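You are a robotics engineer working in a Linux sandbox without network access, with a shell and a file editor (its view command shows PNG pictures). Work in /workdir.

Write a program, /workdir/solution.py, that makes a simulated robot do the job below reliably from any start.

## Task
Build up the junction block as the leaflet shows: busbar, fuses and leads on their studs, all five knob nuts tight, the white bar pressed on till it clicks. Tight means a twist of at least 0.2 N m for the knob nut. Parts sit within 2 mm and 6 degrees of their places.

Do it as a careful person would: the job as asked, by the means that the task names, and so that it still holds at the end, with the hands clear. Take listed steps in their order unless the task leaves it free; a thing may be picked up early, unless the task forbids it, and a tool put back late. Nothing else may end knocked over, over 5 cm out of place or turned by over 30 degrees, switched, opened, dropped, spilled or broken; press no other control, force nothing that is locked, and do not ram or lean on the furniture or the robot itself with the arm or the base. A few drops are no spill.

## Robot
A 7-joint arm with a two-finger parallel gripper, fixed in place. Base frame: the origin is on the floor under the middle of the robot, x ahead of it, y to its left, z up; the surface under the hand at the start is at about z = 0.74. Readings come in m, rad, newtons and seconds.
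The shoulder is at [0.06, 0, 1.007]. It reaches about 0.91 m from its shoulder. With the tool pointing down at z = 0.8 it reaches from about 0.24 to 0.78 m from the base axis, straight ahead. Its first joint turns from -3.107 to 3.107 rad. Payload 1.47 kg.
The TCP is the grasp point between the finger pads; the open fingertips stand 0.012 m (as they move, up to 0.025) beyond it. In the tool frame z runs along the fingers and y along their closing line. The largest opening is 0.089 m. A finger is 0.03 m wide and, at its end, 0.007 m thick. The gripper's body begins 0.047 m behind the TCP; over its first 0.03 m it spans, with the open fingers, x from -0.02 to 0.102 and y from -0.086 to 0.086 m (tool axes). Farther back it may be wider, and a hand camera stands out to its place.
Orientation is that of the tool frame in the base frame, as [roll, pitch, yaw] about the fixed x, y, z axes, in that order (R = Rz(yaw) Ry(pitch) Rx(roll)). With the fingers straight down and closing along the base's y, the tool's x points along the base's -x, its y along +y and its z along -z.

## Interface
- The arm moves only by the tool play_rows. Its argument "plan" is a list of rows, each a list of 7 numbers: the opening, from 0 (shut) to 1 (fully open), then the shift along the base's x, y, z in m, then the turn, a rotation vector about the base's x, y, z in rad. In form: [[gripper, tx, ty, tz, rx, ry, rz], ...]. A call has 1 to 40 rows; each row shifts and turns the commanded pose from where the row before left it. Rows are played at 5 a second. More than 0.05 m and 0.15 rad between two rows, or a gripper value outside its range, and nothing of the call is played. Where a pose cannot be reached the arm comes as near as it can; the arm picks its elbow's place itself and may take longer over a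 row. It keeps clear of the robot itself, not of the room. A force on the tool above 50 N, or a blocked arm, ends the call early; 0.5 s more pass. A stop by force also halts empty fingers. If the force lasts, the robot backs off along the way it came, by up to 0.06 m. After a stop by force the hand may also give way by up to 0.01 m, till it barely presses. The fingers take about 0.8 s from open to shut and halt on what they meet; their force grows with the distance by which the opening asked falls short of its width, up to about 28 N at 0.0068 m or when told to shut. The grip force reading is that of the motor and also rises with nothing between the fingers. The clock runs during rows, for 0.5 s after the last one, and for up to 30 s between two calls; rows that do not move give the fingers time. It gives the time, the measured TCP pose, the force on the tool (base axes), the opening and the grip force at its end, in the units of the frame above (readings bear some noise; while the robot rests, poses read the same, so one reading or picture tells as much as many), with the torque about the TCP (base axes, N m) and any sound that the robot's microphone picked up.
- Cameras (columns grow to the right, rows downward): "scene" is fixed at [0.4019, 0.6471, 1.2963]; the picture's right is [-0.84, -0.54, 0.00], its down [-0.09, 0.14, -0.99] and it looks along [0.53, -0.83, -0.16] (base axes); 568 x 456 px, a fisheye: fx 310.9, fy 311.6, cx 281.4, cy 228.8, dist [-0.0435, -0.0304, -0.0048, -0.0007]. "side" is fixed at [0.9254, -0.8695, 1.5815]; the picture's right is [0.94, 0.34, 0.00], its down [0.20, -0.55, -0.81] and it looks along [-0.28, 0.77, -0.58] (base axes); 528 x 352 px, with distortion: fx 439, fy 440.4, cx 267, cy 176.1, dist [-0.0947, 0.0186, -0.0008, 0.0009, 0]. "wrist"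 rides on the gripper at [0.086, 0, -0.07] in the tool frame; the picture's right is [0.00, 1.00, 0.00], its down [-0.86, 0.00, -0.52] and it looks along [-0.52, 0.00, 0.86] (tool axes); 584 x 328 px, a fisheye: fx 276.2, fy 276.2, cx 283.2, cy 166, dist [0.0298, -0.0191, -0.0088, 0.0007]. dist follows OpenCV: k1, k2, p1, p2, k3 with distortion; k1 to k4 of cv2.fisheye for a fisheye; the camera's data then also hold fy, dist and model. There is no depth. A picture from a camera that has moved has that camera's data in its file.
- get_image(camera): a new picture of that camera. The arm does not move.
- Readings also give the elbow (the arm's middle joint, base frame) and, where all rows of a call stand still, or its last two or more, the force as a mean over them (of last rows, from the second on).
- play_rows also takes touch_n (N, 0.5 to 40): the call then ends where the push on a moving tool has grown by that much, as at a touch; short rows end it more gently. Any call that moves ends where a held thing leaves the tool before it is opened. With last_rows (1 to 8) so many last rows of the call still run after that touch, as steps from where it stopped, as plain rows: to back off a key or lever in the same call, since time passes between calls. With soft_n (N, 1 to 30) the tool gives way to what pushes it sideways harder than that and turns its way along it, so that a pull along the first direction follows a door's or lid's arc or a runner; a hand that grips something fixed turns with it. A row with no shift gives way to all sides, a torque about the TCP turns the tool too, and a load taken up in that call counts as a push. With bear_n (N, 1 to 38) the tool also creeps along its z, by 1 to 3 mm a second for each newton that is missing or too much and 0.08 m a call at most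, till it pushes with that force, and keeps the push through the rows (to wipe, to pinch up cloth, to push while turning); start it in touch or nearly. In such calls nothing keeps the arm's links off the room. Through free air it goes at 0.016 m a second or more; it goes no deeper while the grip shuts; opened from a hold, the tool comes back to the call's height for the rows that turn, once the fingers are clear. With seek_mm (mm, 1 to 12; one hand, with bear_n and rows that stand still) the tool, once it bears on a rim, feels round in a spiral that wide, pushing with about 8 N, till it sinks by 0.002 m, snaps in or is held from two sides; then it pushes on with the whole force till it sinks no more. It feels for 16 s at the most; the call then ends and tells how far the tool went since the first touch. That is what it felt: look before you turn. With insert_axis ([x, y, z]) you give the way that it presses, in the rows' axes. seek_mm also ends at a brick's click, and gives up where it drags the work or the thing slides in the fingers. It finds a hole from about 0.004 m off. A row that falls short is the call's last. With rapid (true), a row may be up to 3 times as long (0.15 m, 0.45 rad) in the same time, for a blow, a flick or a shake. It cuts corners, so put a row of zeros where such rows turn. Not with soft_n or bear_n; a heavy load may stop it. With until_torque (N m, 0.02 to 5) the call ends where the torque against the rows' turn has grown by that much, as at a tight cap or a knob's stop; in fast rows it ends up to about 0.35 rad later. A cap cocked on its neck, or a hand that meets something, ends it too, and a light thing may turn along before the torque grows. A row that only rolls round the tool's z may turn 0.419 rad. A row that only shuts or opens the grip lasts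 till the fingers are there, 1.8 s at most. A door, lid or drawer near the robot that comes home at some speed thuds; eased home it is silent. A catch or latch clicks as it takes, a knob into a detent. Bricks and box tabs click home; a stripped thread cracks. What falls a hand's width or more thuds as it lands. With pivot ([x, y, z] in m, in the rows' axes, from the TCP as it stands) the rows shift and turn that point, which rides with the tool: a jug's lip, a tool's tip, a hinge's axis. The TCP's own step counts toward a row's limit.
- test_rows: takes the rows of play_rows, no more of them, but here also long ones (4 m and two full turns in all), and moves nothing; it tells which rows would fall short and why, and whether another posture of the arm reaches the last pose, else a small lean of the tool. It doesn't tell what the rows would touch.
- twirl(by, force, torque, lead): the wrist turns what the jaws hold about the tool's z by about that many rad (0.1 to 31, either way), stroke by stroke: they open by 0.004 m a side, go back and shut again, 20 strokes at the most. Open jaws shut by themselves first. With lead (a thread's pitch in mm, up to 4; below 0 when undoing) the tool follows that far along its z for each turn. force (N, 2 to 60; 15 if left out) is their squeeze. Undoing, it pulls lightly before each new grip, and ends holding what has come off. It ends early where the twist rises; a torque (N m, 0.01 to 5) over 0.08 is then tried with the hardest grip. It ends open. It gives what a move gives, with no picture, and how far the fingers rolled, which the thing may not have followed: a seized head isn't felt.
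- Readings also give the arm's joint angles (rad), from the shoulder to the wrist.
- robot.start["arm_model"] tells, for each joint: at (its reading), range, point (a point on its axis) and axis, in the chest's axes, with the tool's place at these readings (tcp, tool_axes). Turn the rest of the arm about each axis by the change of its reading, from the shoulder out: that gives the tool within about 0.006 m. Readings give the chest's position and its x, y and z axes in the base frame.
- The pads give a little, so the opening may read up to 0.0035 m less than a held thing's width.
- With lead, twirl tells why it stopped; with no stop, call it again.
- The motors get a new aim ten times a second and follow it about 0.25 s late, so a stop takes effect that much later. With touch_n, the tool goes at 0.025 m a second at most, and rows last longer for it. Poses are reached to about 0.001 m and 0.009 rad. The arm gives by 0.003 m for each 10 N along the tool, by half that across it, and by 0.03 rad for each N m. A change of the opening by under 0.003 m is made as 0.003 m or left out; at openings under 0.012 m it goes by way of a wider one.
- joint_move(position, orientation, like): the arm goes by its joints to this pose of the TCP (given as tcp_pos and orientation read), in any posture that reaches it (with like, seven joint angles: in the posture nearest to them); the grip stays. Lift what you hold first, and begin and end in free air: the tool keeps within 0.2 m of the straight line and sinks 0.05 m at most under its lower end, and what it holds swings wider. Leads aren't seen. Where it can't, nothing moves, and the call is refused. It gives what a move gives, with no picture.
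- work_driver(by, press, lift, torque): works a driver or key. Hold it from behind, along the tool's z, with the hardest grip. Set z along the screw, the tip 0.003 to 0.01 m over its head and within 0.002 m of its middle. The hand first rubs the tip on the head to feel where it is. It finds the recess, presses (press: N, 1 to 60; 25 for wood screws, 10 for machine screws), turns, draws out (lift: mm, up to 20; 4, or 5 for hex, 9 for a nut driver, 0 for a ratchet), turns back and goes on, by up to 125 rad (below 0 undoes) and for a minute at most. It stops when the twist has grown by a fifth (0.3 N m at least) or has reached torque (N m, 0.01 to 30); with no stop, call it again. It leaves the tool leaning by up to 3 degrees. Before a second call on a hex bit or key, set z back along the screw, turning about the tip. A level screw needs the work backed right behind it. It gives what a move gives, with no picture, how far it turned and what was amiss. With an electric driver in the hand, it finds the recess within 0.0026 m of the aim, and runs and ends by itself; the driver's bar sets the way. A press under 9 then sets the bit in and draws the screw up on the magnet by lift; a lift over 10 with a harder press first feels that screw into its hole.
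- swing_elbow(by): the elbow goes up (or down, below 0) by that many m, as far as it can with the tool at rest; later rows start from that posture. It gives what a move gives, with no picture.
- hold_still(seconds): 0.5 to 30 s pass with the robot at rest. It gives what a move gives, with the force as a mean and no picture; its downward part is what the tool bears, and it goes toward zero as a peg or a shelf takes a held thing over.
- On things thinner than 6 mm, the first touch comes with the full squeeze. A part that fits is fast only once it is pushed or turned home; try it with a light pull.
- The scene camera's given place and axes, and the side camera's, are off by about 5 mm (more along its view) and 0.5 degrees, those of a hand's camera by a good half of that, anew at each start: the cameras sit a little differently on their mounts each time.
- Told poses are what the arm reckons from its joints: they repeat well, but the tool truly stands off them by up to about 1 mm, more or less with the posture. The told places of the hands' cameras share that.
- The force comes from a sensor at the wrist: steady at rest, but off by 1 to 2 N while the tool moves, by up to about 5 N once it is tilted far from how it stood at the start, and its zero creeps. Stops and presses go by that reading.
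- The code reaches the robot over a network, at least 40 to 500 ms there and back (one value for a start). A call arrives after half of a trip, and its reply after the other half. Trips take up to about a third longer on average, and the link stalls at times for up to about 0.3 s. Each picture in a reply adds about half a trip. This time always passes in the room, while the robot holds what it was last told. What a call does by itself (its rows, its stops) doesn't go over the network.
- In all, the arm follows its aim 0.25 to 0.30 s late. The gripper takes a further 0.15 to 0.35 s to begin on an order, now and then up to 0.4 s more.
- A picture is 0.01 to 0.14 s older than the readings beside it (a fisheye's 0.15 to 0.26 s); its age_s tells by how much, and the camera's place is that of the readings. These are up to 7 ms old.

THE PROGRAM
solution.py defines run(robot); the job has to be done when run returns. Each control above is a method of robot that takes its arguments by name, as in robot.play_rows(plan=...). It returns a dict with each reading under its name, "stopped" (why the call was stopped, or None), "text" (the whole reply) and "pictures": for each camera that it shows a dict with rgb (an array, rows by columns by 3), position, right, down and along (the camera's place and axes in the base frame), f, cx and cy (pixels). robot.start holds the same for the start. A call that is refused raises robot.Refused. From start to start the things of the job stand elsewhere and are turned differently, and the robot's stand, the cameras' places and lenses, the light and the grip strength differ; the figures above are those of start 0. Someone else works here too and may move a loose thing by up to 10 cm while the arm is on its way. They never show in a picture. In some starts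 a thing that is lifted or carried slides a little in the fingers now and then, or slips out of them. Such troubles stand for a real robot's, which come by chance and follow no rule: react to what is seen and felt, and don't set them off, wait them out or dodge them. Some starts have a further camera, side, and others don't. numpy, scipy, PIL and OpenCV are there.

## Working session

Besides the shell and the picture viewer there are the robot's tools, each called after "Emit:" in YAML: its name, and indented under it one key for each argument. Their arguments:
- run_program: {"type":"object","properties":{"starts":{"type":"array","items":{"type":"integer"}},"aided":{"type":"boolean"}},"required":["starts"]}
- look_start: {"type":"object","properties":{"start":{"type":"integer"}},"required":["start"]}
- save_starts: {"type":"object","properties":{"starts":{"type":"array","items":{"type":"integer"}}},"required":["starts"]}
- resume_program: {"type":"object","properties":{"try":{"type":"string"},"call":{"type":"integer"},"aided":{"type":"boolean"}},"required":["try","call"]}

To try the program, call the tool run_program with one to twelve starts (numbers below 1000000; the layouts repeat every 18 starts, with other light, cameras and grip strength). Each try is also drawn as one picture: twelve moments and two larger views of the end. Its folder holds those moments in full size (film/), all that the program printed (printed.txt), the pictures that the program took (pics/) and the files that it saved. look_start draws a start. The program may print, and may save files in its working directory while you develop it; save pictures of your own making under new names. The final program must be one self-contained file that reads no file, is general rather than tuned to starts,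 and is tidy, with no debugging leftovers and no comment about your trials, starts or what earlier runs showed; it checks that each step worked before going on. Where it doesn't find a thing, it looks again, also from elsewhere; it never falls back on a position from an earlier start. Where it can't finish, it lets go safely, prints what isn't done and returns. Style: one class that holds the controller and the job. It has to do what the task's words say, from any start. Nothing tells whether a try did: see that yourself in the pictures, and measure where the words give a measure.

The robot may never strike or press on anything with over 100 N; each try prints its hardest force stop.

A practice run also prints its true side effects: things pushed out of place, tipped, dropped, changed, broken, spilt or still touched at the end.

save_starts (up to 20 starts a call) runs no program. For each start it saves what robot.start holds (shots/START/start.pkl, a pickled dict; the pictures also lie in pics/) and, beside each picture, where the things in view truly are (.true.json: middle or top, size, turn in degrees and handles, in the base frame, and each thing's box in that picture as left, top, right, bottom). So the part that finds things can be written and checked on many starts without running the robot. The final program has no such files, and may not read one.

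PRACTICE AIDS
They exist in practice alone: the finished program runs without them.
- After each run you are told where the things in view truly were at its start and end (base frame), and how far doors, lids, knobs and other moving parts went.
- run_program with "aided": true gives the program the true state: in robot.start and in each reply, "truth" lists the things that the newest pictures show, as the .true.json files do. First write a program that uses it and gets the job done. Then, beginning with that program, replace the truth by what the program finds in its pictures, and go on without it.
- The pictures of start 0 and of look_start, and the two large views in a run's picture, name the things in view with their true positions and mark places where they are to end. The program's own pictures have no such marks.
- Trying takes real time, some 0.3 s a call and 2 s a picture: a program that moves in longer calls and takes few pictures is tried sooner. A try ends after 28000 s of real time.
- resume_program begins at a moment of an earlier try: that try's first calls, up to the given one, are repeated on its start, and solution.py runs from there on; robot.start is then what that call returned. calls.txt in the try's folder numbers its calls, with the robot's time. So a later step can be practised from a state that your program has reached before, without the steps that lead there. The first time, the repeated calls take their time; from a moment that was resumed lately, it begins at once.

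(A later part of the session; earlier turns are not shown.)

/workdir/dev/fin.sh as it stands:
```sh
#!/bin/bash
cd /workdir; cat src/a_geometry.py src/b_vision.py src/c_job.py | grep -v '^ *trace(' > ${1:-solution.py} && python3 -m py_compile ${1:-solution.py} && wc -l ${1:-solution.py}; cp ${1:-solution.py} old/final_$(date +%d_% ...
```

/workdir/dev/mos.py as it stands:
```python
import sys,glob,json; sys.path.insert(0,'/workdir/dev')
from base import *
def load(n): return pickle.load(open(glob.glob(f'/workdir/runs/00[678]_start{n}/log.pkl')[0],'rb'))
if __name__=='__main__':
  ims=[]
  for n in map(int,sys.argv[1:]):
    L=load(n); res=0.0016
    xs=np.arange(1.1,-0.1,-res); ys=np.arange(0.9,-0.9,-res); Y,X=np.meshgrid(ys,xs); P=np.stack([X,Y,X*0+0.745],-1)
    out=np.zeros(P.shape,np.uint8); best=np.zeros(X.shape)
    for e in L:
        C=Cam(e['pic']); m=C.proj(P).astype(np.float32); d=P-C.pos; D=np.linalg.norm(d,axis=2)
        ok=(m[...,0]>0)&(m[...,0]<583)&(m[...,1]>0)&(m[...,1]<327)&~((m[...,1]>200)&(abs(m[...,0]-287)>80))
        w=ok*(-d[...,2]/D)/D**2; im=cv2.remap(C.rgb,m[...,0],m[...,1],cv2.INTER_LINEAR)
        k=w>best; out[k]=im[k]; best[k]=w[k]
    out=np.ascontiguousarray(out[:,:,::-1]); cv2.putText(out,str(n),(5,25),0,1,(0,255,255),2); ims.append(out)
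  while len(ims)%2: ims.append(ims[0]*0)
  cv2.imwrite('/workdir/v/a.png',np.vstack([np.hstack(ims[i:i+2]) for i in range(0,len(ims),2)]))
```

Emit:
run_program:
  starts: [176,177,178,179,180,181,182,183,184,185,186,187]

```text
start 176: the program ran to its end; ended at 1340 s after 600 calls; force stops 0; side effects: none; picture: runs/062_start176/film.png
truly, at the start (base frame, m): copper busbar middle [0.511, -0.028, 0.759], turned -95.0 degrees; yellow strip fuse middle [0.601, 0.08, 0.747], turned -151.0 degrees; blue strip fuse middle [0.411, -0.201, 0.747], turned -149.0 degrees; red battery lead middle [0.456, 0.48, 0.746], turned -89.0 degrees; yellow battery lead middle [0.393, 0.391, 0.746], turned -93.0 degrees; blue battery lead middle [0.601, 0.546, 0.746], turned -73.0 degrees; knob nut middle [0.703, 0.006, 0.754], turned 44.0 degrees; knob nut middle [0.643, 0.312, 0.754], turned 70.0 degrees; knob nut middle [0.626, 0.188, 0.754], turned 62.0 degrees; knob nut middle [0.361, -0.116, 0.754], turned -154.0 degrees; knob nut middle [0.497, 0.072, 0.762], turned 151.0 degrees; white clamp bar middle [0.369, 0.653, 0.747], turned 10.0 degrees; leaflet middle [0.802, 0.263, 0.873], turned -90.0 degrees; nut board middle [0.485, -0.025, 0.749], turned -95.0 degrees; green strip fuse middle [0.35, -0.03, 0.747], turned -90.0 degrees
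truly, at the end (base frame, m): copper busbar middle [0.546, 0.25, 0.781], turned -90.0 degrees; yellow strip fuse middle [0.52, 0.305, 0.787], turned 90.0 degrees; blue strip fuse middle [0.521, 0.195, 0.787], turned -90.0 degrees; red battery lead middle [0.457, 0.25, 0.789], turned -90.0 degrees; yellow battery lead middle [0.431, 0.305, 0.791], turned -90.0 degrees; blue battery lead middle [0.431, 0.195, 0.791], turned -90.0 degrees; knob nut middle [0.495, 0.305, 0.801], turned -51.0 degrees; knob nut middle [0.545, 0.25, 0.8], turned 97.0 degrees; knob nut middle [0.545, 0.305, 0.798], turned 138.0 degrees; knob nut middle [0.495, 0.195, 0.801], turned -33.0 degrees; knob nut middle [0.545, 0.195, 0.798], turned -123.0 degrees; white clamp bar middle [0.41, 0.25, 0.806], turned 90.0 degrees; green strip fuse middle [0.35, -0.03, 0.747], turned -90.0 degrees; nut board middle [0.485, -0.025, 0.749], turned -95.0 degrees; leaflet middle [0.802, 0.263, 0.873], turned -90.0 degrees
busbar: a move ended early (stopped in row 5: the held thing left the tool; the commanded pose is now the measured one)
The junction block is built up.

start 177: the program ran to its end; ended at 1228 s after 621 calls; force stops 0; side effects: none; picture: runs/062_start177/film.png
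truly, at the start (base frame, m): copper busbar middle [0.385, -0.523, 0.759], turned -137.0 degrees; yellow strip fuse middle [0.188, -0.543, 0.747], turned -93.0 degrees; blue strip fuse middle [0.325, -0.385, 0.747], turned 75.0 degrees; red battery lead middle [0.441, -0.158, 0.746], turned -57.0 degrees; yellow battery lead middle [0.693, -0.21, 0.746], turned 152.0 degrees; blue battery lead middle [0.719, 0.037, 0.746], turned -74.0 degrees; knob nut middle [0.623, -0.506, 0.754], turned 24.0 degrees; knob nut middle [0.298, -0.514, 0.762], turned 22.0 degrees; knob nut middle [0.505, -0.54, 0.754], turned -93.0 degrees; knob nut middle [0.53, -0.463, 0.762], turned 116.0 degrees; knob nut middle [0.385, -0.333, 0.754], turned -92.0 degrees; white clamp bar middle [0.806, -0.274, 0.747], turned -9.0 degrees; green strip fuse middle [0.262, -0.445, 0.747], turned -135.0 degrees; nut board middle [0.367, -0.504, 0.749], turned -137.0 degrees
truly, at the end (base frame, m): copper busbar middle [0.597, -0.386, 0.781], turned 45.0 degrees; yellow strip fuse middle [0.618, -0.328, 0.787], turned 45.0 degrees; blue strip fuse middle [0.542, -0.406, 0.787], turned -135.0 degrees; red battery lead middle [0.535, -0.323, 0.789], turned -135.0 degrees; yellow battery lead middle [0.556, -0.266, 0.791], turned -135.0 degrees; blue battery lead middle [0.479, -0.344, 0.791], turned -135.0 degrees; knob nut middle [0.637, -0.347, 0.798], turned 141.0 degrees; knob nut middle [0.601, -0.311, 0.801], turned 134.0 degrees; knob nut middle [0.598, -0.386, 0.8], turned 94.0 degrees; knob nut middle [0.523, -0.389, 0.801], turned -157.0 degrees; knob nut middle [0.559, -0.424, 0.798], turned -53.0 degrees; white clamp bar middle [0.502, -0.29, 0.806], turned -135.0 degrees; nut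 board middle [0.367, -0.504, 0.749], turned -137.0 degrees; green strip fuse middle [0.262, -0.445, 0.747], turned -135.0 degrees; leaflet middle [0.71, -0.619, 0.873], turned -133.0 degrees
blue fuse: a move ended early (stopped in row 13: the held thing left the tool; the commanded pose is now the measured one)
nut: a move ended early (stopped in row 7: the held thing left the tool; the commanded pose is now the measured one)
The junction block is built up.

start 178: the program ran to its end; ended at 1344 s after 602 calls; force stops 0; side effects: none; picture: runs/062_start178/film.png
truly, at the start (base frame, m): copper busbar middle [0.655, 0.175, 0.759], turned -52.0 degrees; yellow strip fuse middle [0.393, 0.177, 0.747], turned 128.0 degrees; blue strip fuse middle [0.333, 0.261, 0.747], turned -179.0 degrees; red battery lead middle [0.19, 0.509, 0.746], turned 141.0 degrees; yellow battery lead middle [0.309, 0.662, 0.746], turned 5.0 degrees; blue battery lead middle [0.152, 0.68, 0.746], turned 150.0 degrees; knob nut middle [0.685, 0.261, 0.754], turned 91.0 degrees; knob nut middle [0.574, 0.027, 0.754], turned 155.0 degrees; knob nut middle [0.578, 0.361, 0.762], turned 121.0 degrees; knob nut middle [0.554, 0.475, 0.754], turned 163.0 degrees; knob nut middle [0.633, 0.404, 0.754], turned 129.0 degrees; white clamp bar middle [0.229, 0.406, 0.747], turned -105.0 degrees; green strip fuse middle [0.552, 0.085, 0.747], turned -45.0 degrees; nut board middle [0.634, 0.159, 0.749], turned -52.0 degrees
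truly, at the end (base frame, m): copper busbar middle [0.492, 0.421, 0.781], turned -45.0 degrees; yellow strip fuse middle [0.434, 0.442, 0.787], turned 135.0 degrees; blue strip fuse middle [0.513, 0.365, 0.787], turned -45.0 degrees; red battery lead middle [0.429, 0.358, 0.789], turned -44.0 degrees; yellow battery lead middle [0.373, 0.379, 0.791], turned -45.0 degrees; blue battery lead middle [0.45, 0.302, 0.791], turned -45.0 degrees; knob nut middle [0.417, 0.424, 0.801], turned -176.0 degrees; knob nut middle [0.495, 0.346, 0.801], turned -91.0 degrees; knob nut middle [0.492, 0.421, 0.8], turned 125.0 degrees; knob nut middle [0.453, 0.46, 0.798], turned 42.0 degrees; knob nut middle [0.53, 0.382, 0.798], turned 158.0 degrees; white clamp bar middle [0.396, 0.325, 0.806], turned 135.0 degrees; green strip fuse middle [0.552, 0.085, 0.747], turned -45.0 degrees; nut board middle [0.634, 0.159, 0.749], turned -52.0 degrees; leaflet middle [0.673, 0.58, 0.873], turned -51.0 degrees
The junction block is built up.

start 179: the program ran to its end; ended at 1149 s after 556 calls; force stops 0; side effects: none; picture: runs/062_start179/film.png
truly, at the start (base frame, m): copper busbar middle [0.394, -0.402, 0.759], turned -136.0 degrees; yellow strip fuse middle [0.381, -0.087, 0.747], turned -32.0 degrees; blue strip fuse middle [0.294, -0.248, 0.747], turned -164.0 degrees; red battery lead middle [0.846, 0.165, 0.746], turned 40.0 degrees; yellow battery lead middle [0.657, -0.02, 0.746], turned 160.0 degrees; blue battery lead middle [0.473, -0.029, 0.746], turned -102.0 degrees; knob nut middle [0.272, -0.484, 0.754], turned -170.0 degrees; knob nut middle [0.213, -0.436, 0.754], turned -21.0 degrees; knob nut middle [0.371, -0.267, 0.754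], turned 33.0 degrees; knob nut middle [0.608, -0.338, 0.754], turned 77.0 degrees; knob nut middle [0.532, -0.37, 0.754], turned -12.0 degrees; white clamp bar middle [0.827, -0.077, 0.747], turned 5.0 degrees; green strip fuse middle [0.262, -0.304, 0.747], turned -135.0 degrees; nut board middle [0.376, -0.383, 0.749], turned -136.0 degrees
truly, at the end (base frame, m): copper busbar middle [0.597, -0.244, 0.781], turned 45.0 degrees; yellow strip fuse middle [0.619, -0.188, 0.787], turned -135.0 degrees; blue strip fuse middle [0.541, -0.266, 0.787], turned -135.0 degrees; red battery lead middle [0.535, -0.182, 0.789], turned -135.0 degrees; yellow battery lead middle [0.556, -0.124, 0.791], turned -135.0 degrees; blue battery lead middle [0.479, -0.203, 0.791], turned -135.0 degrees; knob nut middle [0.601, -0.169, 0.801], turned -49.0 degrees; knob nut middle [0.523, -0.247, 0.801], turned 108.0 degrees; knob nut middle [0.559, -0.283, 0.798], turned 124.0 degrees; knob nut middle [0.637, -0.205, 0.798], turned 154.0 degrees; knob nut middle [0.598, -0.244, 0.8], turned 56.0 degrees; white clamp bar middle [0.502, -0.148, 0.806], turned 45.0 degrees; nut board middle [0.376, -0.383, 0.749], turned -136.0 degrees; green strip fuse middle [0.262, -0.304, 0.747], turned -135.0 degrees; leaflet middle [0.808, -0.39, 0.873], turned -131.0 degrees
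The junction block is built up.

start 180: the program ran to its end; ended at 1556 s after 797 calls; force stops 0; side effects: none; picture: runs/062_start180/film.png
truly, at the start (base frame, m): copper busbar middle [0.788, 0.08, 0.759], turned -38.0 degrees; yellow strip fuse middle [0.711, -0.123, 0.747], turned -3.0 degrees; blue strip fuse middle [0.608, -0.059, 0.747], turned -90.0 degrees; red battery lead middle [0.604, 0.411, 0.746], turned -133.0 degrees; yellow battery lead middle [0.508, 0.087, 0.746], turned 47.0 degrees; blue battery lead middle [0.371, 0.291, 0.746], turned 33.0 degrees; knob nut middle [0.539, 0.136, 0.754], turned 129.0 degrees; knob nut middle [0.808, -0.169, 0.754], turned 135.0 degrees; knob nut middle [0.802, 0.203, 0.754], turned 24.0 degrees; knob nut middle [0.643, 0.011, 0.754], turned -21.0 degrees; knob nut middle [0.669, 0.129, 0.754], turned 2.0 degrees; white clamp bar middle [0.464, 0.458, 0.747], turned -61.0 degrees; green strip fuse middle [0.693, -0.056, 0.747], turned -45.0 degrees; nut board middle [0.771, 0.059, 0.749], turned -38.0 degrees
truly, at the end (base frame, m): copper busbar middle [0.633, 0.281, 0.781], turned -45.0 degrees; yellow strip fuse middle [0.576, 0.301, 0.787], turned -45.0 degrees; blue strip fuse middle [0.654, 0.223, 0.787], turned -45.0 degrees; red battery lead middle [0.571, 0.217, 0.789], turned -45.0 degrees; yellow battery lead middle [0.514, 0.238, 0.791], turned -45.0 degrees; blue battery lead middle [0.592, 0.161, 0.791], turned -45.0 degrees; knob nut middle [0.594, 0.319, 0.798], turned 170.0 degrees; knob nut middle [0.636, 0.205, 0.801], turned -115.0 degrees; knob nut middle [0.672, 0.241, 0.798], turned 95.0 degrees; knob nut middle [0.633, 0.28, 0.8], turned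 61.0 degrees; knob nut middle [0.558, 0.283, 0.801], turned 64.0 degrees; white clamp bar middle [0.537, 0.184, 0.806], turned 135.0 degrees; nut board middle [0.771, 0.059, 0.749], turned -38.0 degrees; green strip fuse middle [0.693, -0.056, 0.747], turned -45.0 degrees; leaflet middle [0.796, 0.451, 0.873], turned -50.0 degrees
nut: a move ended early (stopped in row 5: the held thing left the tool; the commanded pose is now the measured one)
nut: a move ended early (stopped in row 21: the held thing left the tool; the commanded pose is now the measured one)
The junction block is built up.

start 181: the program ran to its end; ended at 1240 s after 605 calls; force stops 0; side effects: none; picture: runs/062_start181/film.png
truly, at the start (base frame, m): copper busbar middle [0.345, -0.449, 0.759], turned -133.0 degrees; yellow strip fuse middle [0.378, -0.115, 0.747], turned 156.0 degrees; blue strip fuse middle [0.144, -0.429, 0.747], turned -85.0 degrees; red battery lead middle [0.839, -0.022, 0.746], turned -102.0 degrees; yellow battery lead middle [0.579, -0.04, 0.746], turned -152.0 degrees; blue battery lead middle [0.65, 0.091, 0.746], turned 69.0 degrees; knob nut middle [0.468, -0.445, 0.754], turned -177.0 degrees; knob nut middle [0.349, -0.268, 0.754], turned -134.0 degrees; knob nut middle [0.195, -0.27, 0.754], turned 169.0 degrees; knob nut middle [0.615, -0.331, 0.754], turned 172.0 degrees; knob nut middle [0.301, -0.19, 0.754], turned -67.0 degrees; white clamp bar middle [0.717, -0.195, 0.747], turned 71.0 degrees; green strip fuse middle [0.226, -0.339, 0.747], turned -135.0 degrees; nut board middle [0.326, -0.431, 0.749], turned -133.0 degrees
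truly, at the end (base frame, m): copper busbar middle [0.563, -0.28, 0.781], turned 45.0 degrees; yellow strip fuse middle [0.584, -0.222, 0.787], turned 45.0 degrees; blue strip fuse middle [0.506, -0.301, 0.787], turned 45.0 degrees; red battery lead middle [0.5, -0.217, 0.789], turned -135.0 degrees; yellow battery lead middle [0.52, -0.16, 0.791], turned -135.0 degrees; blue battery lead middle [0.444, -0.238, 0.791], turned -135.0 degrees; knob nut middle [0.562, -0.279, 0.8], turned -110.0 degrees; knob nut middle [0.524, -0.318, 0.798], turned -78.0 degrees; knob nut middle [0.488, -0.282, 0.801], turned -71.0 degrees; knob nut middle [0.601, -0.241, 0.798], turned 178.0 degrees; knob nut middle [0.565, -0.205, 0.801], turned 20.0 degrees; white clamp bar middle [0.467, -0.184, 0.806], turned 45.0 degrees; nut board middle [0.326, -0.431, 0.749], turned -133.0 degrees; green strip fuse middle [0.226, -0.339, 0.747], turned -135.0 degrees; leaflet middle [0.752, -0.438, 0.873], turned -143.0 degrees
The junction block is built up.

start 182: the program ran to its end; ended at 1247 s after 586 calls; force stops 0; side effects: none; picture: runs/062_start182/film.png
truly, at the start (base frame, m): copper busbar middle [0.405, -0.523, 0.759], turned -141.0 degrees; yellow strip fuse middle [0.192, -0.591, 0.747], turned -2.0 degrees; blue strip fuse middle [0.49, -0.06, 0.747], turned -33.0 degrees; red battery lead middle [0.841, 0.111, 0.746], turned -16.0 degrees; yellow battery lead middle [0.705, -0.037, 0.746], turned -178.0 degrees; blue battery lead middle [0.647, -0.319, 0.746], turned -48.0 degrees; knob nut middle [0.48, -0.376, 0.754], turned 12.0 degrees; knob nut middle [0.298, -0.289, 0.754], turned 38.0 degrees; knob nut middle [0.197, -0.377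, 0.754], turned 106.0 degrees; knob nut middle [0.324, -0.138, 0.754], turned 140.0 degrees; knob nut middle [0.428, -0.413, 0.762], turned -85.0 degrees; white clamp bar middle [0.861, -0.165, 0.747], turned 164.0 degrees; green strip fuse middle [0.226, -0.339, 0.747], turned -135.0 degrees
truly, at the end (base frame, m): copper busbar middle [0.563, -0.279, 0.781], turned 45.0 degrees; yellow strip fuse middle [0.583, -0.222, 0.787], turned 45.0 degrees; blue strip fuse middle [0.505, -0.3, 0.787], turned 45.0 degrees; red battery lead middle [0.5, -0.217, 0.789], turned -136.0 degrees; yellow battery lead middle [0.52, -0.16, 0.791], turned -135.0 degrees; blue battery lead middle [0.443, -0.237, 0.791], turned -135.0 degrees; knob nut middle [0.601, -0.241, 0.798], turned 96.0 degrees; knob nut middle [0.524, -0.318, 0.798], turned 121.0 degrees; knob nut middle [0.488, -0.283, 0.801], turned -138.0 degrees; knob nut middle [0.565, -0.205, 0.801], turned -59.0 degrees; knob nut middle [0.562, -0.28, 0.8], turned 17.0 degrees; white clamp bar middle [0.467, -0.184, 0.806], turned 45.0 degrees; green strip fuse middle [0.226, -0.339, 0.747], turned -135.0 degrees; nut board middle [0.388, -0.502, 0.749], turned -141.0 degrees; leaflet middle [0.734, -0.445, 0.873], turned -131.0 degrees
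The junction block is built up.

start 183: the program ran to its end; ended at 1374 s after 728 calls; force stops 0; side effects: none; picture: runs/062_start183/film.png
truly, at the start (base frame, m): copper busbar middle [0.345, -0.664, 0.759], turned -162.0 degrees; yellow strip fuse middle [0.322, -0.462, 0.747], turned 144.0 degrees; blue strip fuse middle [0.377, -0.402, 0.747], turned -166.0 degrees; red battery lead middle [0.566, -0.173, 0.746], turned -89.0 degrees; yellow battery lead middle [0.704, -0.25, 0.746], turned -47.0 degrees; blue battery lead middle [0.716, -0.074, 0.746], turned -55.0 degrees; knob nut middle [0.428, -0.261, 0.754], turned -175.0 degrees; knob nut middle [0.4, -0.343, 0.754], turned -133.0 degrees; knob nut middle [0.13, -0.577, 0.754], turned 25.0 degrees; knob nut middle [0.408, -0.482, 0.754], turned 106.0 degrees; knob nut middle [0.658, -0.5, 0.754], turned 56.0 degrees; white clamp bar middle [0.778, -0.351, 0.747], turned -127.0 degrees; green strip fuse middle [0.262, -0.516, 0.747], turned -135.0 degrees; nut board middle [0.337, -0.639, 0.749], turned -162.0 degrees
truly, at the end (base frame, m): copper busbar middle [0.598, -0.457, 0.781], turned -135.0 degrees; yellow strip fuse middle [0.619, -0.399, 0.787], turned -135.0 degrees; blue strip fuse middle [0.541, -0.477, 0.787], turned -135.0 degrees; red battery lead middle [0.536, -0.393, 0.789], turned -135.0 degrees; yellow battery lead middle [0.556, -0.337, 0.791], turned -135.0 degrees; blue battery lead middle [0.479, -0.414, 0.791], turned -135.0 degrees; knob nut middle [0.559, -0.495, 0.798], turned 19.0 degrees; knob nut middle [0.598, -0.456, 0.8], turned -56.0 degrees; knob nut middle [0.523, -0.459, 0.801], turned 129.0 degrees; knob nut middle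 [0.637, -0.417, 0.798], turned -35.0 degrees; knob nut middle [0.601, -0.381, 0.801], turned -21.0 degrees; white clamp bar middle [0.502, -0.361, 0.806], turned 45.0 degrees; green strip fuse middle [0.262, -0.516, 0.747], turned -135.0 degrees; nut board middle [0.337, -0.639, 0.749], turned -162.0 degrees; leaflet middle [0.812, -0.562, 0.873], turned -129.0 degrees
busbar: a move ended early (stopped in row 3: the held thing left the tool; the commanded pose is now the measured one)
nut: a move ended early (stopped in row 13: the held thing left the tool; the commanded pose is now the measured one)
nut: a move ended early (stopped in row 7: the held thing left the tool; the commanded pose is now the measured one)
The junction block is built up.

start 184: the program ran to its end; ended at 1559 s after 696 calls; force stops 0; side effects: none; picture: runs/062_start184/film.png
truly, at the start (base frame, m): copper busbar middle [0.367, -0.551, 0.759], turned -135.0 degrees; yellow strip fuse middle [0.236, -0.355, 0.747], turned 112.0 degrees; blue strip fuse middle [0.319, -0.28, 0.747], turned 53.0 degrees; red battery lead middle [0.608, -0.158, 0.746], turned -129.0 degrees; yellow battery lead middle [0.718, -0.119, 0.746], turned 66.0 degrees; blue battery lead middle [0.765, 0.022, 0.746], turned -111.0 degrees; knob nut middle [0.65, -0.467, 0.754], turned -134.0 degrees; knob nut middle [0.547, -0.503, 0.754], turned -158.0 degrees; knob nut middle [0.274, -0.67, 0.754], turned -169.0 degrees; knob nut middle [0.318, -0.372, 0.754], turned -141.0 degrees; knob nut middle [0.481, -0.519, 0.754], turned -79.0 degrees; white clamp bar middle [0.815, -0.258, 0.747], turned -130.0 degrees
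truly, at the end (base frame, m): copper busbar middle [0.598, -0.385, 0.781], turned 45.0 degrees; yellow strip fuse middle [0.619, -0.328, 0.787], turned -135.0 degrees; blue strip fuse middle [0.542, -0.406, 0.787], turned 45.0 degrees; red battery lead middle [0.536, -0.323, 0.789], turned -135.0 degrees; yellow battery lead middle [0.556, -0.266, 0.791], turned -135.0 degrees; blue battery lead middle [0.479, -0.344, 0.791], turned -135.0 degrees; knob nut middle [0.523, -0.389, 0.801], turned -169.0 degrees; knob nut middle [0.637, -0.347, 0.798], turned -123.0 degrees; knob nut middle [0.601, -0.311, 0.801], turned 60.0 degrees; knob nut middle [0.559, -0.424, 0.798], turned -47.0 degrees; knob nut middle [0.598, -0.386, 0.8], turned 14.0 degrees; white clamp bar middle [0.502, -0.29, 0.806], turned -135.0 degrees; green strip fuse middle [0.262, -0.445, 0.747], turned -135.0 degrees; nut board middle [0.348, -0.532, 0.749], turned -135.0 degrees; leaflet middle [0.73, -0.561, 0.873], turned -141.0 degrees
red lead: it is no longer where it was
The junction block is built up.

start 185: the program ran to its end; ended at 1284 s after 684 calls; force stops 0; side effects: none; picture: runs/062_start185/film.png
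truly, at the start (base frame, m): copper busbar middle [0.723, -0.162, 0.759], turned -71.0 degrees; yellow strip fuse middle [0.591, -0.25, 0.747], turned 176.0 degrees; blue strip fuse middle [0.487, -0.041, 0.747], turned -145.0 degrees; red battery lead middle [0.664, 0.405, 0.746], turned -97.0 degrees; yellow battery lead middle [0.525, 0.272, 0.746], turned 127.0 degrees; blue battery lead middle [0.559, 0.594, 0.746], turned 71.0 degrees; knob nut middle [0.712, 0.002, 0.754], turned 75.0 degrees; knob nut middle [0.587, -0.182, 0.753], turned 110.0 degrees; knob nut middle [0.717, -0.03, 0.754], turned 173.0 degrees; knob nut middle [0.489, 0.175, 0.754], turned -5.0 degrees; knob nut middle [0.595, -0.321, 0.754], turned 12.0 degrees; white clamp bar middle [0.728, 0.545, 0.747], turned 52.0 degrees
truly, at the end (base frame, m): copper busbar middle [0.746, 0.15, 0.781], turned 90.0 degrees; yellow strip fuse middle [0.72, 0.205, 0.787], turned 90.0 degrees; blue strip fuse middle [0.72, 0.094, 0.787], turned -90.0 degrees; red battery lead middle [0.656, 0.15, 0.789], turned -90.0 degrees; yellow battery lead middle [0.631, 0.204, 0.791], turned -90.0 degrees; blue battery lead middle [0.632, 0.095, 0.791], turned -90.0 degrees; knob nut middle [0.695, 0.205, 0.801], turned -36.0 degrees; knob nut middle [0.745, 0.095, 0.798], turned -39.0 degrees; knob nut middle [0.745, 0.205, 0.798], turned -130.0 degrees; knob nut middle [0.745, 0.15, 0.8], turned 34.0 degrees; knob nut middle [0.695, 0.095, 0.801], turned -135.0 degrees; white clamp bar middle [0.61, 0.15, 0.806], turned -90.0 degrees; green strip fuse middle [0.55, -0.13, 0.747], turned -90.0 degrees; leaflet middle [0.953, 0.155, 0.873], turned -101.0 degrees; nut board middle [0.698, -0.171, 0.749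], turned -71.0 degrees
The junction block is built up.

start 186: the program ran to its end; ended at 1265 s after 565 calls; force stops 0; side effects: none; picture: runs/062_start186/film.png
truly, at the start (base frame, m): copper busbar middle [0.546, -0.252, 0.759], turned -96.0 degrees; yellow strip fuse middle [0.354, -0.177, 0.747], turned 79.0 degrees; blue strip fuse middle [0.461, -0.51, 0.747], turned 42.0 degrees; red battery lead middle [0.498, 0.44, 0.746], turned 98.0 degrees; yellow battery lead middle [0.406, 0.155, 0.746], turned 154.0 degrees; blue battery lead middle [0.463, 0.335, 0.746], turned 84.0 degrees; knob nut middle [0.629, -0.16, 0.754], turned -132.0 degrees; knob nut middle [0.653, -0.064, 0.754], turned 130.0 degrees; knob nut middle [0.306, -0.362, 0.754], turned -172.0 degrees; knob nut middle [0.653, -0.26, 0.754], turned 81.0 degrees; knob nut middle [0.368, -0.088, 0.754], turned -73.0 degrees; white clamp bar middle [0.654, 0.169, 0.747], turned 85.0 degrees; green strip fuse middle [0.4, -0.28, 0.747], turned -90.0 degrees; nut board middle [0.52, -0.249, 0.749], turned -96.0 degrees
truly, at the end (base frame, m): copper busbar middle [0.595, 0.0, 0.781], turned -90.0 degrees; yellow strip fuse middle [0.57, 0.055, 0.787], turned 90.0 degrees; blue strip fuse middle [0.57, -0.055, 0.787], turned 90.0 degrees; red battery lead middle [0.507, 0.0, 0.789], turned -90.0 degrees; yellow battery lead middle [0.482, 0.056, 0.791], turned -90.0 degrees; blue battery lead middle [0.482, -0.055, 0.791], turned -90.0 degrees; knob nut middle [0.595, 0.0, 0.8], turned -98.0 degrees; knob nut middle [0.595, 0.055, 0.798], turned 108.0 degrees; knob nut middle [0.545, -0.055, 0.801], turned -77.0 degrees; knob nut middle [0.545,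 0.055, 0.801], turned -73.0 degrees; knob nut middle [0.595, -0.055, 0.798], turned -3.0 degrees; white clamp bar middle [0.46, 0.0, 0.806], turned 90.0 degrees; nut board middle [0.52, -0.249, 0.749], turned -96.0 degrees; green strip fuse middle [0.4, -0.28, 0.747], turned -90.0 degrees; leaflet middle [0.804, -0.018, 0.873], turned -85.0 degrees
nut: it is no longer where it was
The junction block is built up.

start 187: the program ran to its end; ended at 1551 s after 655 calls; force stops 0; side effects: none; picture: runs/062_start187/film.png
truly, at the start (base frame, m): copper busbar middle [0.367, -0.48, 0.759], turned -135.0 degrees; yellow strip fuse middle [0.252, -0.621, 0.747], turned -51.0 degrees; blue strip fuse middle [0.527, -0.463, 0.747], turned 6.0 degrees; red battery lead middle [0.852, 0.013, 0.746], turned -155.0 degrees; yellow battery lead middle [0.463, -0.068, 0.746], turned 123.0 degrees; blue battery lead middle [0.796, -0.24, 0.746], turned -60.0 degrees; knob nut middle [0.175, -0.421, 0.754], turned -44.0 degrees; knob nut middle [0.284, -0.304, 0.754], turned 166.0 degrees; knob nut middle [0.235, -0.571, 0.754], turned -98.0 degrees; knob nut middle [0.371, -0.248, 0.754], turned -73.0 degrees; knob nut middle [0.431, -0.351, 0.754], turned 14.0 degrees; white clamp bar middle [0.654, -0.094, 0.747], turned 148.0 degrees; green strip fuse middle [0.262, -0.375, 0.747], turned -135.0 degrees; nut board middle [0.348, -0.461, 0.749], turned -135.0 degrees
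truly, at the end (base frame, m): copper busbar middle [0.598, -0.315, 0.781], turned 45.0 degrees; yellow strip fuse middle [0.619, -0.258, 0.787], turned -135.0 degrees; blue strip fuse middle [0.542, -0.336, 0.787], turned 45.0 degrees; red battery lead middle [0.536, -0.253, 0.789], turned -135.0 degrees; yellow battery lead middle [0.556, -0.195, 0.791], turned -135.0 degrees; blue battery lead middle [0.478, -0.273, 0.791], turned -135.0 degrees; knob nut middle [0.601, -0.24, 0.801], turned 72.0 degrees; knob nut middle [0.559, -0.354, 0.798], turned -93.0 degrees; knob nut middle [0.523, -0.318, 0.801], turned -141.0 degrees; knob nut middle [0.598, -0.315, 0.8], turned -19.0 degrees; knob nut middle [0.637, -0.276, 0.798], turned 121.0 degrees; white clamp bar middle [0.502, -0.219, 0.806], turned -135.0 degrees; green strip fuse middle [0.262, -0.375, 0.747], turned -135.0 degrees; nut board middle [0.348, -0.461, 0.749], turned -135.0 degrees; leaflet middle [0.831, -0.432, 0.873], turned -137.0 degrees
yellow fuse: a move ended early (stopped in row 11: the held thing left the tool; the commanded pose is now the measured one)
nut: a move ended early (stopped in row 8: the held thing left the tool; the commanded pose is now the measured one)
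The junction block is built up.
```

```bash
cd /workdir; cp -r src old/src_1105; cat dev/summ.py; timeout 300 python3 dev/summ.py '062*' | cut -c1-260
```

```text
import sys,glob,re
for d in sorted(sum([glob.glob('/workdir/runs/'+a) for a in sys.argv[1:]],[])):
    L=open(d+'/trace.txt').read().split('\n'); out=[]; last=''
    for l in L:
        w=l.split()
        if len(w)<3: continue
        f=lambda key:float(re.search(key+r' (-?[\d.]+)',l).group(1))
        if w[1]=='PRINT' and 'built up' not in l: out.append(w[0]+' '+' '.join(w[2:])[:70])
        elif w[2]=='identify':
            last=' '.join(w[3:5]).replace(' at','')
            if 'none' in l or f('sup')<.29 or f('right')<.76: out.append(f'{w[0]} weak id {last} '+('none' if 'none' in l else f'sup {f("sup")} right {f("right")}'))
        elif w[2]=='hover' and (f('sup')<.25 or f('right')<.65): out.append(f'{w[0]} hover {last} sup {f("sup")} right {f("right")}')
        elif w[2]=='gripped' and f('short')>0: out.append(f'{w[0]} grip short {f("short")} {last}')
        elif w[2]=='thread' and f('short')>(12 if 'nut' in last else 8 if last=='bar' else 4): out.append(f'{w[0]} thread {last} short {f("short")}')
        elif w[2]=='start' and w[3:5]!=['True','True']: out.append(f'{w[0]} start {w[3:7]}')
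        elif w[2]=='stroke' and w[4]!='True': out.append(f'{w[0]} stroke stop left {w[3]}')
        elif w[2]=='twirl' and 'torque asked' not in l: out.append(f'{w[0]} twirl again')
        elif w[2]=='press' and not('snap' in l and w[3]=='31'): out.append(f'{w[0]} press {w[3]} {"snap" in l}')
        elif w[2]=='seated' and (f('sup')<.27 or f('right')<.72): out.append(f'{w[0]} seated {last} sup {f("sup")} right {f("right")}')
        elif w[2] in('down','wipe','unwind'): out.append(f'{w[0]} {w[2]} {last}')
        elif 'Traceback' in l: out.append('CRASH')
    print(d[-12:],L[-2][:32],'|','; '.join(out))
062_start176 cpu 118.212387689 table 739.8 mo | #56 busbar: a move ended early (stopped in row 5: the held thing left the ; #105 thread blue fuse short 9.9; #154 down blue lead; #201 down yellow lead; #565 down bar
062_start177 cpu 184.478578674 table 740.4000 | #83 blue fuse: a move ended early (stopped in row 13: the held thing left ; #107 thread blue fuse short 14.3; #158 thread blue lead short 10.5; #209 thread red lead short 9.9; #233 down nut; #254 nut: a move ende
062_start178 cpu 117.29895081 table 740.1 mou | #59 down blue fuse; #95 weak id blue fuse none; #142 thread yellow fuse short 12.9; #166 down blue lead; #213 down yellow lead; #237 thread yellow lead short 11.9; #263 thread red lead short 11.0; #330 stroke sto
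062_start179 cpu 88.832903374 table 739.5 mou | #63 thread busbar short 11.5; #114 thread yellow fuse short 13.2; #188 down red lead; #212 thread red lead short 11.7; #521 down bar
062_start180 cpu 156.662764338 table 739.7 mo | #59 down nut; #81 down busbar; #106 thread busbar short 15.9; #132 thread blue fuse short 13.4; #158 thread yellow fuse short 13.7; #184 thread blue lead short 9.8; #210 thread yellow lead short 9.4; #236 thread 
062_start181 cpu 99.089224732 table 739.5 mou | #86 thread blue fuse short 13.4; #112 thread yellow fuse short 13.9; #186 down red lead; #210 thread red lead short 9.5; #223 weak id nut sup 0.23 right 0.62; #232 weak id nut none none; #480 unwind nut; #500 dow
062_start182 cpu 109.97518656899999 table 740 | #86 thread blue fuse short 13.5; #162 thread yellow lead short 11.4; #186 down red lead; #210 thread red lead short 9.7; #406 down nut; #411 unwind nut; #551 down bar
062_start183 cpu 141.915307256 table 740.0 mo | #59 down bar; #81 down blue fuse; #100 busbar: a move ended early (stopped in row 3: the held thing left the ; #149 thread blue fuse short 13.1; #176 thread yellow fuse short 13.1; #252 thread red lead short 10.5
062_start184 cpu 169.19682319999998 table 739 | #59 down bar; #156 down blue lead; #178 down blue lead; #225 down yellow lead; #264 hover red lead sup 0.01 right 0.0; #264 red lead: it is no longer where it was; #492 down nut; #573 down nut; #595 down nut
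062_start185 cpu 133.035517484 table 739.9 mo | #134 down blue lead; #158 thread blue lead short 12.4; #182 down yellow lead; #206 thread yellow lead short 8.5; #230 down red lead; #318 stroke stop left 1.7; #400 down nut; #463 stroke stop left 2.6; #486 down 
062_start186 cpu 91.858407677 table 740.0 mou | #61 thread busbar short 5.4; #86 thread blue fuse short 13.1; #112 thread yellow fuse short 12.6; #139 thread blue lead short 9.8; #165 thread yellow lead short 9.9; #191 thread red lead short 8.6; #267 hover nut
062_start187 cpu 129.565656307 table 740.1999 | #61 thread busbar short 15.2; #87 thread blue fuse short 13.3; #111 yellow fuse: a move ended early (stopped in row 11: the held thing lef; #167 down blue lead; #239 down red lead; #437 stroke stop left 1.8; #514
```

View /workdir/runs/062_start183/film.png

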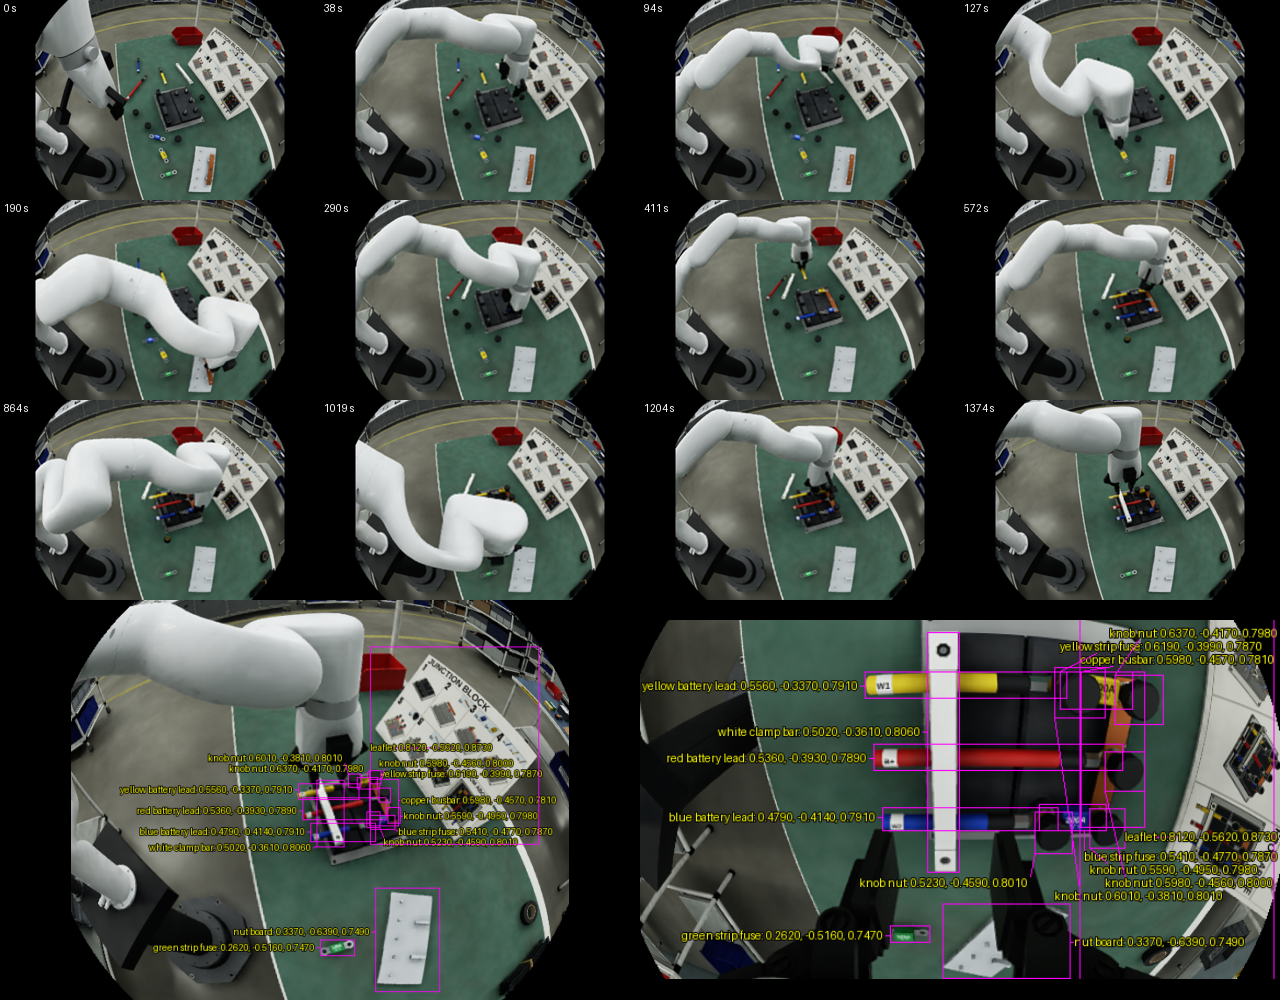

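```bash
cd /workdir; for r in 059 061 062; do echo == $r; timeout 300 python3 dev/summ.py "${r}*" > /tmp/s_$r.txt; for k in "thread blue fuse" "thread yellow fuse" "thread busbar" "thread [a-z]* lead" "thread nut" "thread bar" "start \[" "stroke stop" "twirl again" "press" "seated" "weak id" "hover" "grip short" "down" "unwind" "wipe"; do echo -n "$k: $(grep -o "#[0-9]* $k" /tmp/s_$r.txt | wc -l); "; done; echo; done; grep -o "^062_start...\|#[0-9]* \(weak id\|hover\|seated\|press\|start\|stroke\|twirl\|grip\|thread nut\|thread bar\)[^;]*" /tmp/s_062.txt | tr '\n' ';' | sed 's/062_/\n/g'
```

```text
== 059
thread blue fuse: 5; thread yellow fuse: 7; thread busbar: 5; thread [a-z]* lead: 12; thread nut: 0; thread bar: 0; start \[: 0; stroke stop: 16; twirl again: 0; press: 0; seated: 3; weak id: 7; hover: 2; grip short: 0; down: 40; unwind: 4; wipe: 1; 
== 061
thread blue fuse: 7; thread yellow fuse: 7; thread busbar: 6; thread [a-z]* lead: 13; thread nut: 0; thread bar: 1; start \[: 2; stroke stop: 14; twirl again: 2; press: 0; seated: 3; weak id: 7; hover: 2; grip short: 0; down: 41; unwind: 3; wipe: 1; 
== 062
thread blue fuse: 8; thread yellow fuse: 6; thread busbar: 4; thread [a-z]* lead: 17; thread nut: 0; thread bar: 0; start \[: 0; stroke stop: 16; twirl again: 0; press: 0; seated: 1; weak id: 10; hover: 3; grip short: 0; down: 47; unwind: 3; wipe: 0; 

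start176;
start177;#265 weak id nut sup 0.25 right 0.94;#504 stroke stop left 4.4;
start178;#95 weak id blue fuse none;#330 stroke stop left 1.9;
start179;
start180;#323 stroke stop left 2.0;#392 stroke stop left 2.1;#456 stroke stop left 2.0;#633 weak id nut sup 0.22 right 0.7;#655 weak id nut none none;#761 stroke stop left 1.9;
start181;#223 weak id nut sup 0.23 right 0.62;#232 weak id nut none none;#569 stroke stop left 2.6;#572 seated nut sup 0.26 right 0.95;
start182;
start183;#268 hover nut sup 0.24 right 0.95;#459 stroke stop left 1.7;#471 weak id nut none none;#523 weak id nut none none;#628 stroke stop left 1.9;#692 stroke stop left 2.6;
start184;#264 hover red lead sup 0.01 right 0.0;
start185;#318 stroke stop left 1.7;#463 stroke stop left 2.6;
start186;#267 hover nut sup 0.0 right 0.0;#278 weak id nut none none;#398 stroke stop left 2.5;#465 stroke stop left 1.7;#529 stroke stop left 2.4;
start187;#437 stroke stop left 1.8;#568 weak id nut none none;
```

```bash
cd /workdir; cat dev/leaf.py; cat runs/062_start177/trace.txt | sed -n '/^#49[0-9]/,/^#52[0-9]/p' | cut -c1-220 | head -30
```

```text
from mos import *
def truth(n,name):
    out=[]
    for e in load(n):
        for t in e['truth'] or []:
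            if t['name']==name: out.append(t)
    for f in glob.glob(f'/workdir/shots/{n%18}/pics/*.true.json'):
        for t in json.load(open(f))['things']:
            if t['name']==name: out.append(t)
    return out[0] if out else None
if __name__=='__main__':
  print(truth(24,'leaflet'),truth(24,'green strip fuse'),truth(32,'leaflet'),truth(32,'green strip fuse'))
  ims=[]
  for n in range(18,36):
    L=load(n); G=truth(n,'green strip fuse')
    a=np.radians(G['yaw']); ex=np.array([np.cos(a),np.sin(a),0]); back=np.array([-ex[1],ex[0],0])
    c=np.array(G['centre'])+back*0.4-ex*0.28; c[2]=0.873
    up=back*np.sin(.55)+np.array([0,0,np.cos(.55)])
    o=c+ex*0.15-up*0.06-back*0.02
    best=min(L,key=lambda e:np.linalg.norm(Cam(e['pic']).proj(o)-[283,140]))
    ims.append(cv2.putText(np.ascontiguousarray(Cam(best['pic']).plane(o,ex,-up,330,330,0.0008)[:,:,::-1]),str(n),(5,25),0,1,(0,0,255),2))
  while len(ims)%6: ims.append(ims[0]*0)
  cv2.imwrite('/workdir/v/a.png',np.vstack([np.hstack(ims[i:i+6]) for i in range(0,len(ims),6)]))
#494 t=1000 stroke 6.4 True [ 0.4   0.18 45.2 ] F=[2.9 1.  1.2] Tz=0.04 w=26.7  []
#499 t=1010 stroke 5.4 True [ 0.6   0.28 44.  ] F=[2.1 2.1 1. ] Tz=0.03 w=26.4  []
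#504 t=1019 !! play_rows stopped in row 11: the torque grew by the amount asked; the commanded pose is now the measured one [] [0.6, -0.3106, 0.8308] 0.0271
#504 t=1019 stroke 4.4 False [ 0.6   0.38 43.2 ] F=[1.7 0.5 0.9] Tz=-0.17 w=27.1 stopped in row 11: the torque grew by the amount asked; the commanded  []
#505 t=1031 !! twirl the twist at the wrist rose to the torque asked for [] [0.6, -0.3107, 0.8309] 0.0409
#505 t=1031 twirl [ 0.6   0.28 43.3 ] F=[ 0.3 -0.3  0.5] Tz=0.02 w=40.9 the twist at the wrist rose to the torque asked for ['fingers rolled: 0.035', 'strokes: 2']
#507 t=1032 seated nut [0.2 0.6 0.0 | [-0.   0.  -0.2]] sup 0.45 right 0.93
#516 t=1044 identify nut at [ 213.2 -599.8  754.2] yaw 0 tilt 0.0 list 0 sup 0.35 right 0.94 news 0.89 [(0, 2.26), (0, 2.26), (89, 1.7)] 
#519 t=1047 hover [-0.06 -0.18  0.  ] sup 0.45 right 0.92 cost 0.0 state [ -1.32 619.04 780.9    1.45   0.     0.  ] q7 -1.511
#522 t=1052 gripped short 0.0 F=[-0.1 -0.9  0.4] Tz=0.02 w=26.7 
```

```bash
cd /workdir; dev/fin.sh; grep -n "trace\|open(\|pickle\|truth\|import " solution.py; awk 'length>100' solution.py; python3 -m pyflakes solution.py 2>&1 | head; grep -n "#" solution.py | cut -c1-130; md5sum solution.py
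```

```text
1809 solution.py
6:from collections import Counter
7:from itertools import islice, product
8:from types import SimpleNamespace as Record
10:import cv2
11:import numpy as np
12:from numpy import pi
13:from numpy.linalg import inv, norm
14:from scipy.spatial import cKDTree
python3.13: No module named pyflakes
16:# ---------------------------------------------------------------------------------------- poses
67:# --------------------------------------------------------------------------------------- solids
69:# How each material may look in a picture that is balanced to make the mat look like MAT.
165:# --------------------------------------------------------------------------------------- things
167:DECK = 30.0     # the height of the block's top
168:CABLE = 6.3     # the leads' radius
250:# ----------------------------------------------------------------------------------------- hand
252:TIP = 24.5      # how far the shut fingers stand out beyond the TCP
275:# --------------------------------------------------------------------------------------- vision
491:    # Blur acts on light, not on pixel values, so the edge lies where the light changes fastest.
573:# ---------------------------------------------------------------------------------------- parts
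575:THREAD = 1.25           # the studs' pitch
576:STROKE = 4.9            # one turn of the wrist on a nut
577:TIGHT = 0.3             # the twist for the nuts, in N m
579:# The leaflet's steps in their order: each part and its place in the block's frame.
588:# The room that the parts take up in their places.
592:# Holds on the parts: the width in the jaws, the point that is gripped and how far the fingertips
593:# pass it. Those of two words are for parts that lie on their side or back.
603:# For each kind of part:
604:#   others: further places along the part to grip it by
605:#   floors: how far over its underside the fingertips stay, in a deep and in a shallow grip
606:#   turns: the number of its turns onto itself about the vertical
607:#   lists: the rolls about its length at which it can lie
608:#   hover: how far over its place it hangs clear of the studs
609:#   rest: how far over its place it may come to rest once it is on them
621:PITCHES = (0, 0.3, -0.3, 0.55, 0.8, 1.0)                # of the hand, for a grasp
623:SKEWS = (0, -0.35, 0.35, -0.65, 0.65, -0.9, 0.9)        # of the jaws against the part
624:NUDGES = [(0, 0), (0, 0), (0.9, 0), (-0.9, 0), (0, 0.9), (0, -0.9)]     # of the aim over a stud
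626:# How far a pose may be off, for fit_edges.
737:# ------------------------------------------------------------------------------------------ arm
740:ARM_REACH = 645.0       # from the shoulder to the wrist, with the elbow not quite straight
741:WRIST = (247.0, 76.0)   # how far the wrist lies behind the TCP, and off the tool's axis
742:ROLL_LIMIT = 2.7        # of the camera, either way from pointing away from the shoulder
830:# ------------------------------------------------------------------------------------------ job
841:        self.heard = ''                 # the sounds since the last part was picked up
843:        self.aim = self.tool            # the commanded pose
844:        self.opening = FULL_OPENING     # the commanded opening
846:        self.mount = np.eye(4)          # from the camera's told place to its true one
848:        self.rounds = 0                 # how often the whole table has been looked over
851:        self.things = []                # all that stands on the table
852:        self.held = None                # the part in the jaws; its grip is its pose in the tool
855:    # ------------------------------------------------------------------------------------ moving
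889:            # An error comes partly from friction in the joints, which the next move clears, and
890:            # partly from contacts, which leave the commanded pose uncertain.
937:        if start[3] * self.reply['joint angles'][6] > 1:    # rolled by more than half a turn
939:        # Empty fingers come to their new opening on the way.
982:    # ----------------------------------------------------------------------------------- looking
1226:        untouched = not is_nut and not part.setbacks    # then it most likely lies flat
1259:        # A nut on the dark block shows by its edges alone, but so would one that is known already.
1265:        # The bar's top and bottom look alike, so it is taken to lie nearest to its known attitude.
1334:    # ---------------------------------------------------------------------------------- gripping
1350:        if part.name == 'nut':      # the jaws square a leaning nut up as they close
1411:        if part.name == 'bar' and abs(self.width - grasp.width) > 1:    # it lies on its other face
1501:    # ----------------------------------------------------------------------------------- nudging
1565:                # Half of the turn is taken as done; the next look tells on which face it lies.
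1596:    # -------------------------------------------------------------------------------- assembling
1607:        # For a nut the wrist starts wound up, with a whole stroke before it.
1774:        if part and self.width < 1.2:       # it has slipped out, and is sought below the hand
1801:        except Exception as error:      # whatever went wrong, the hand has to be left safe
568324f67e916715bb96744e827f1834  solution.py
```

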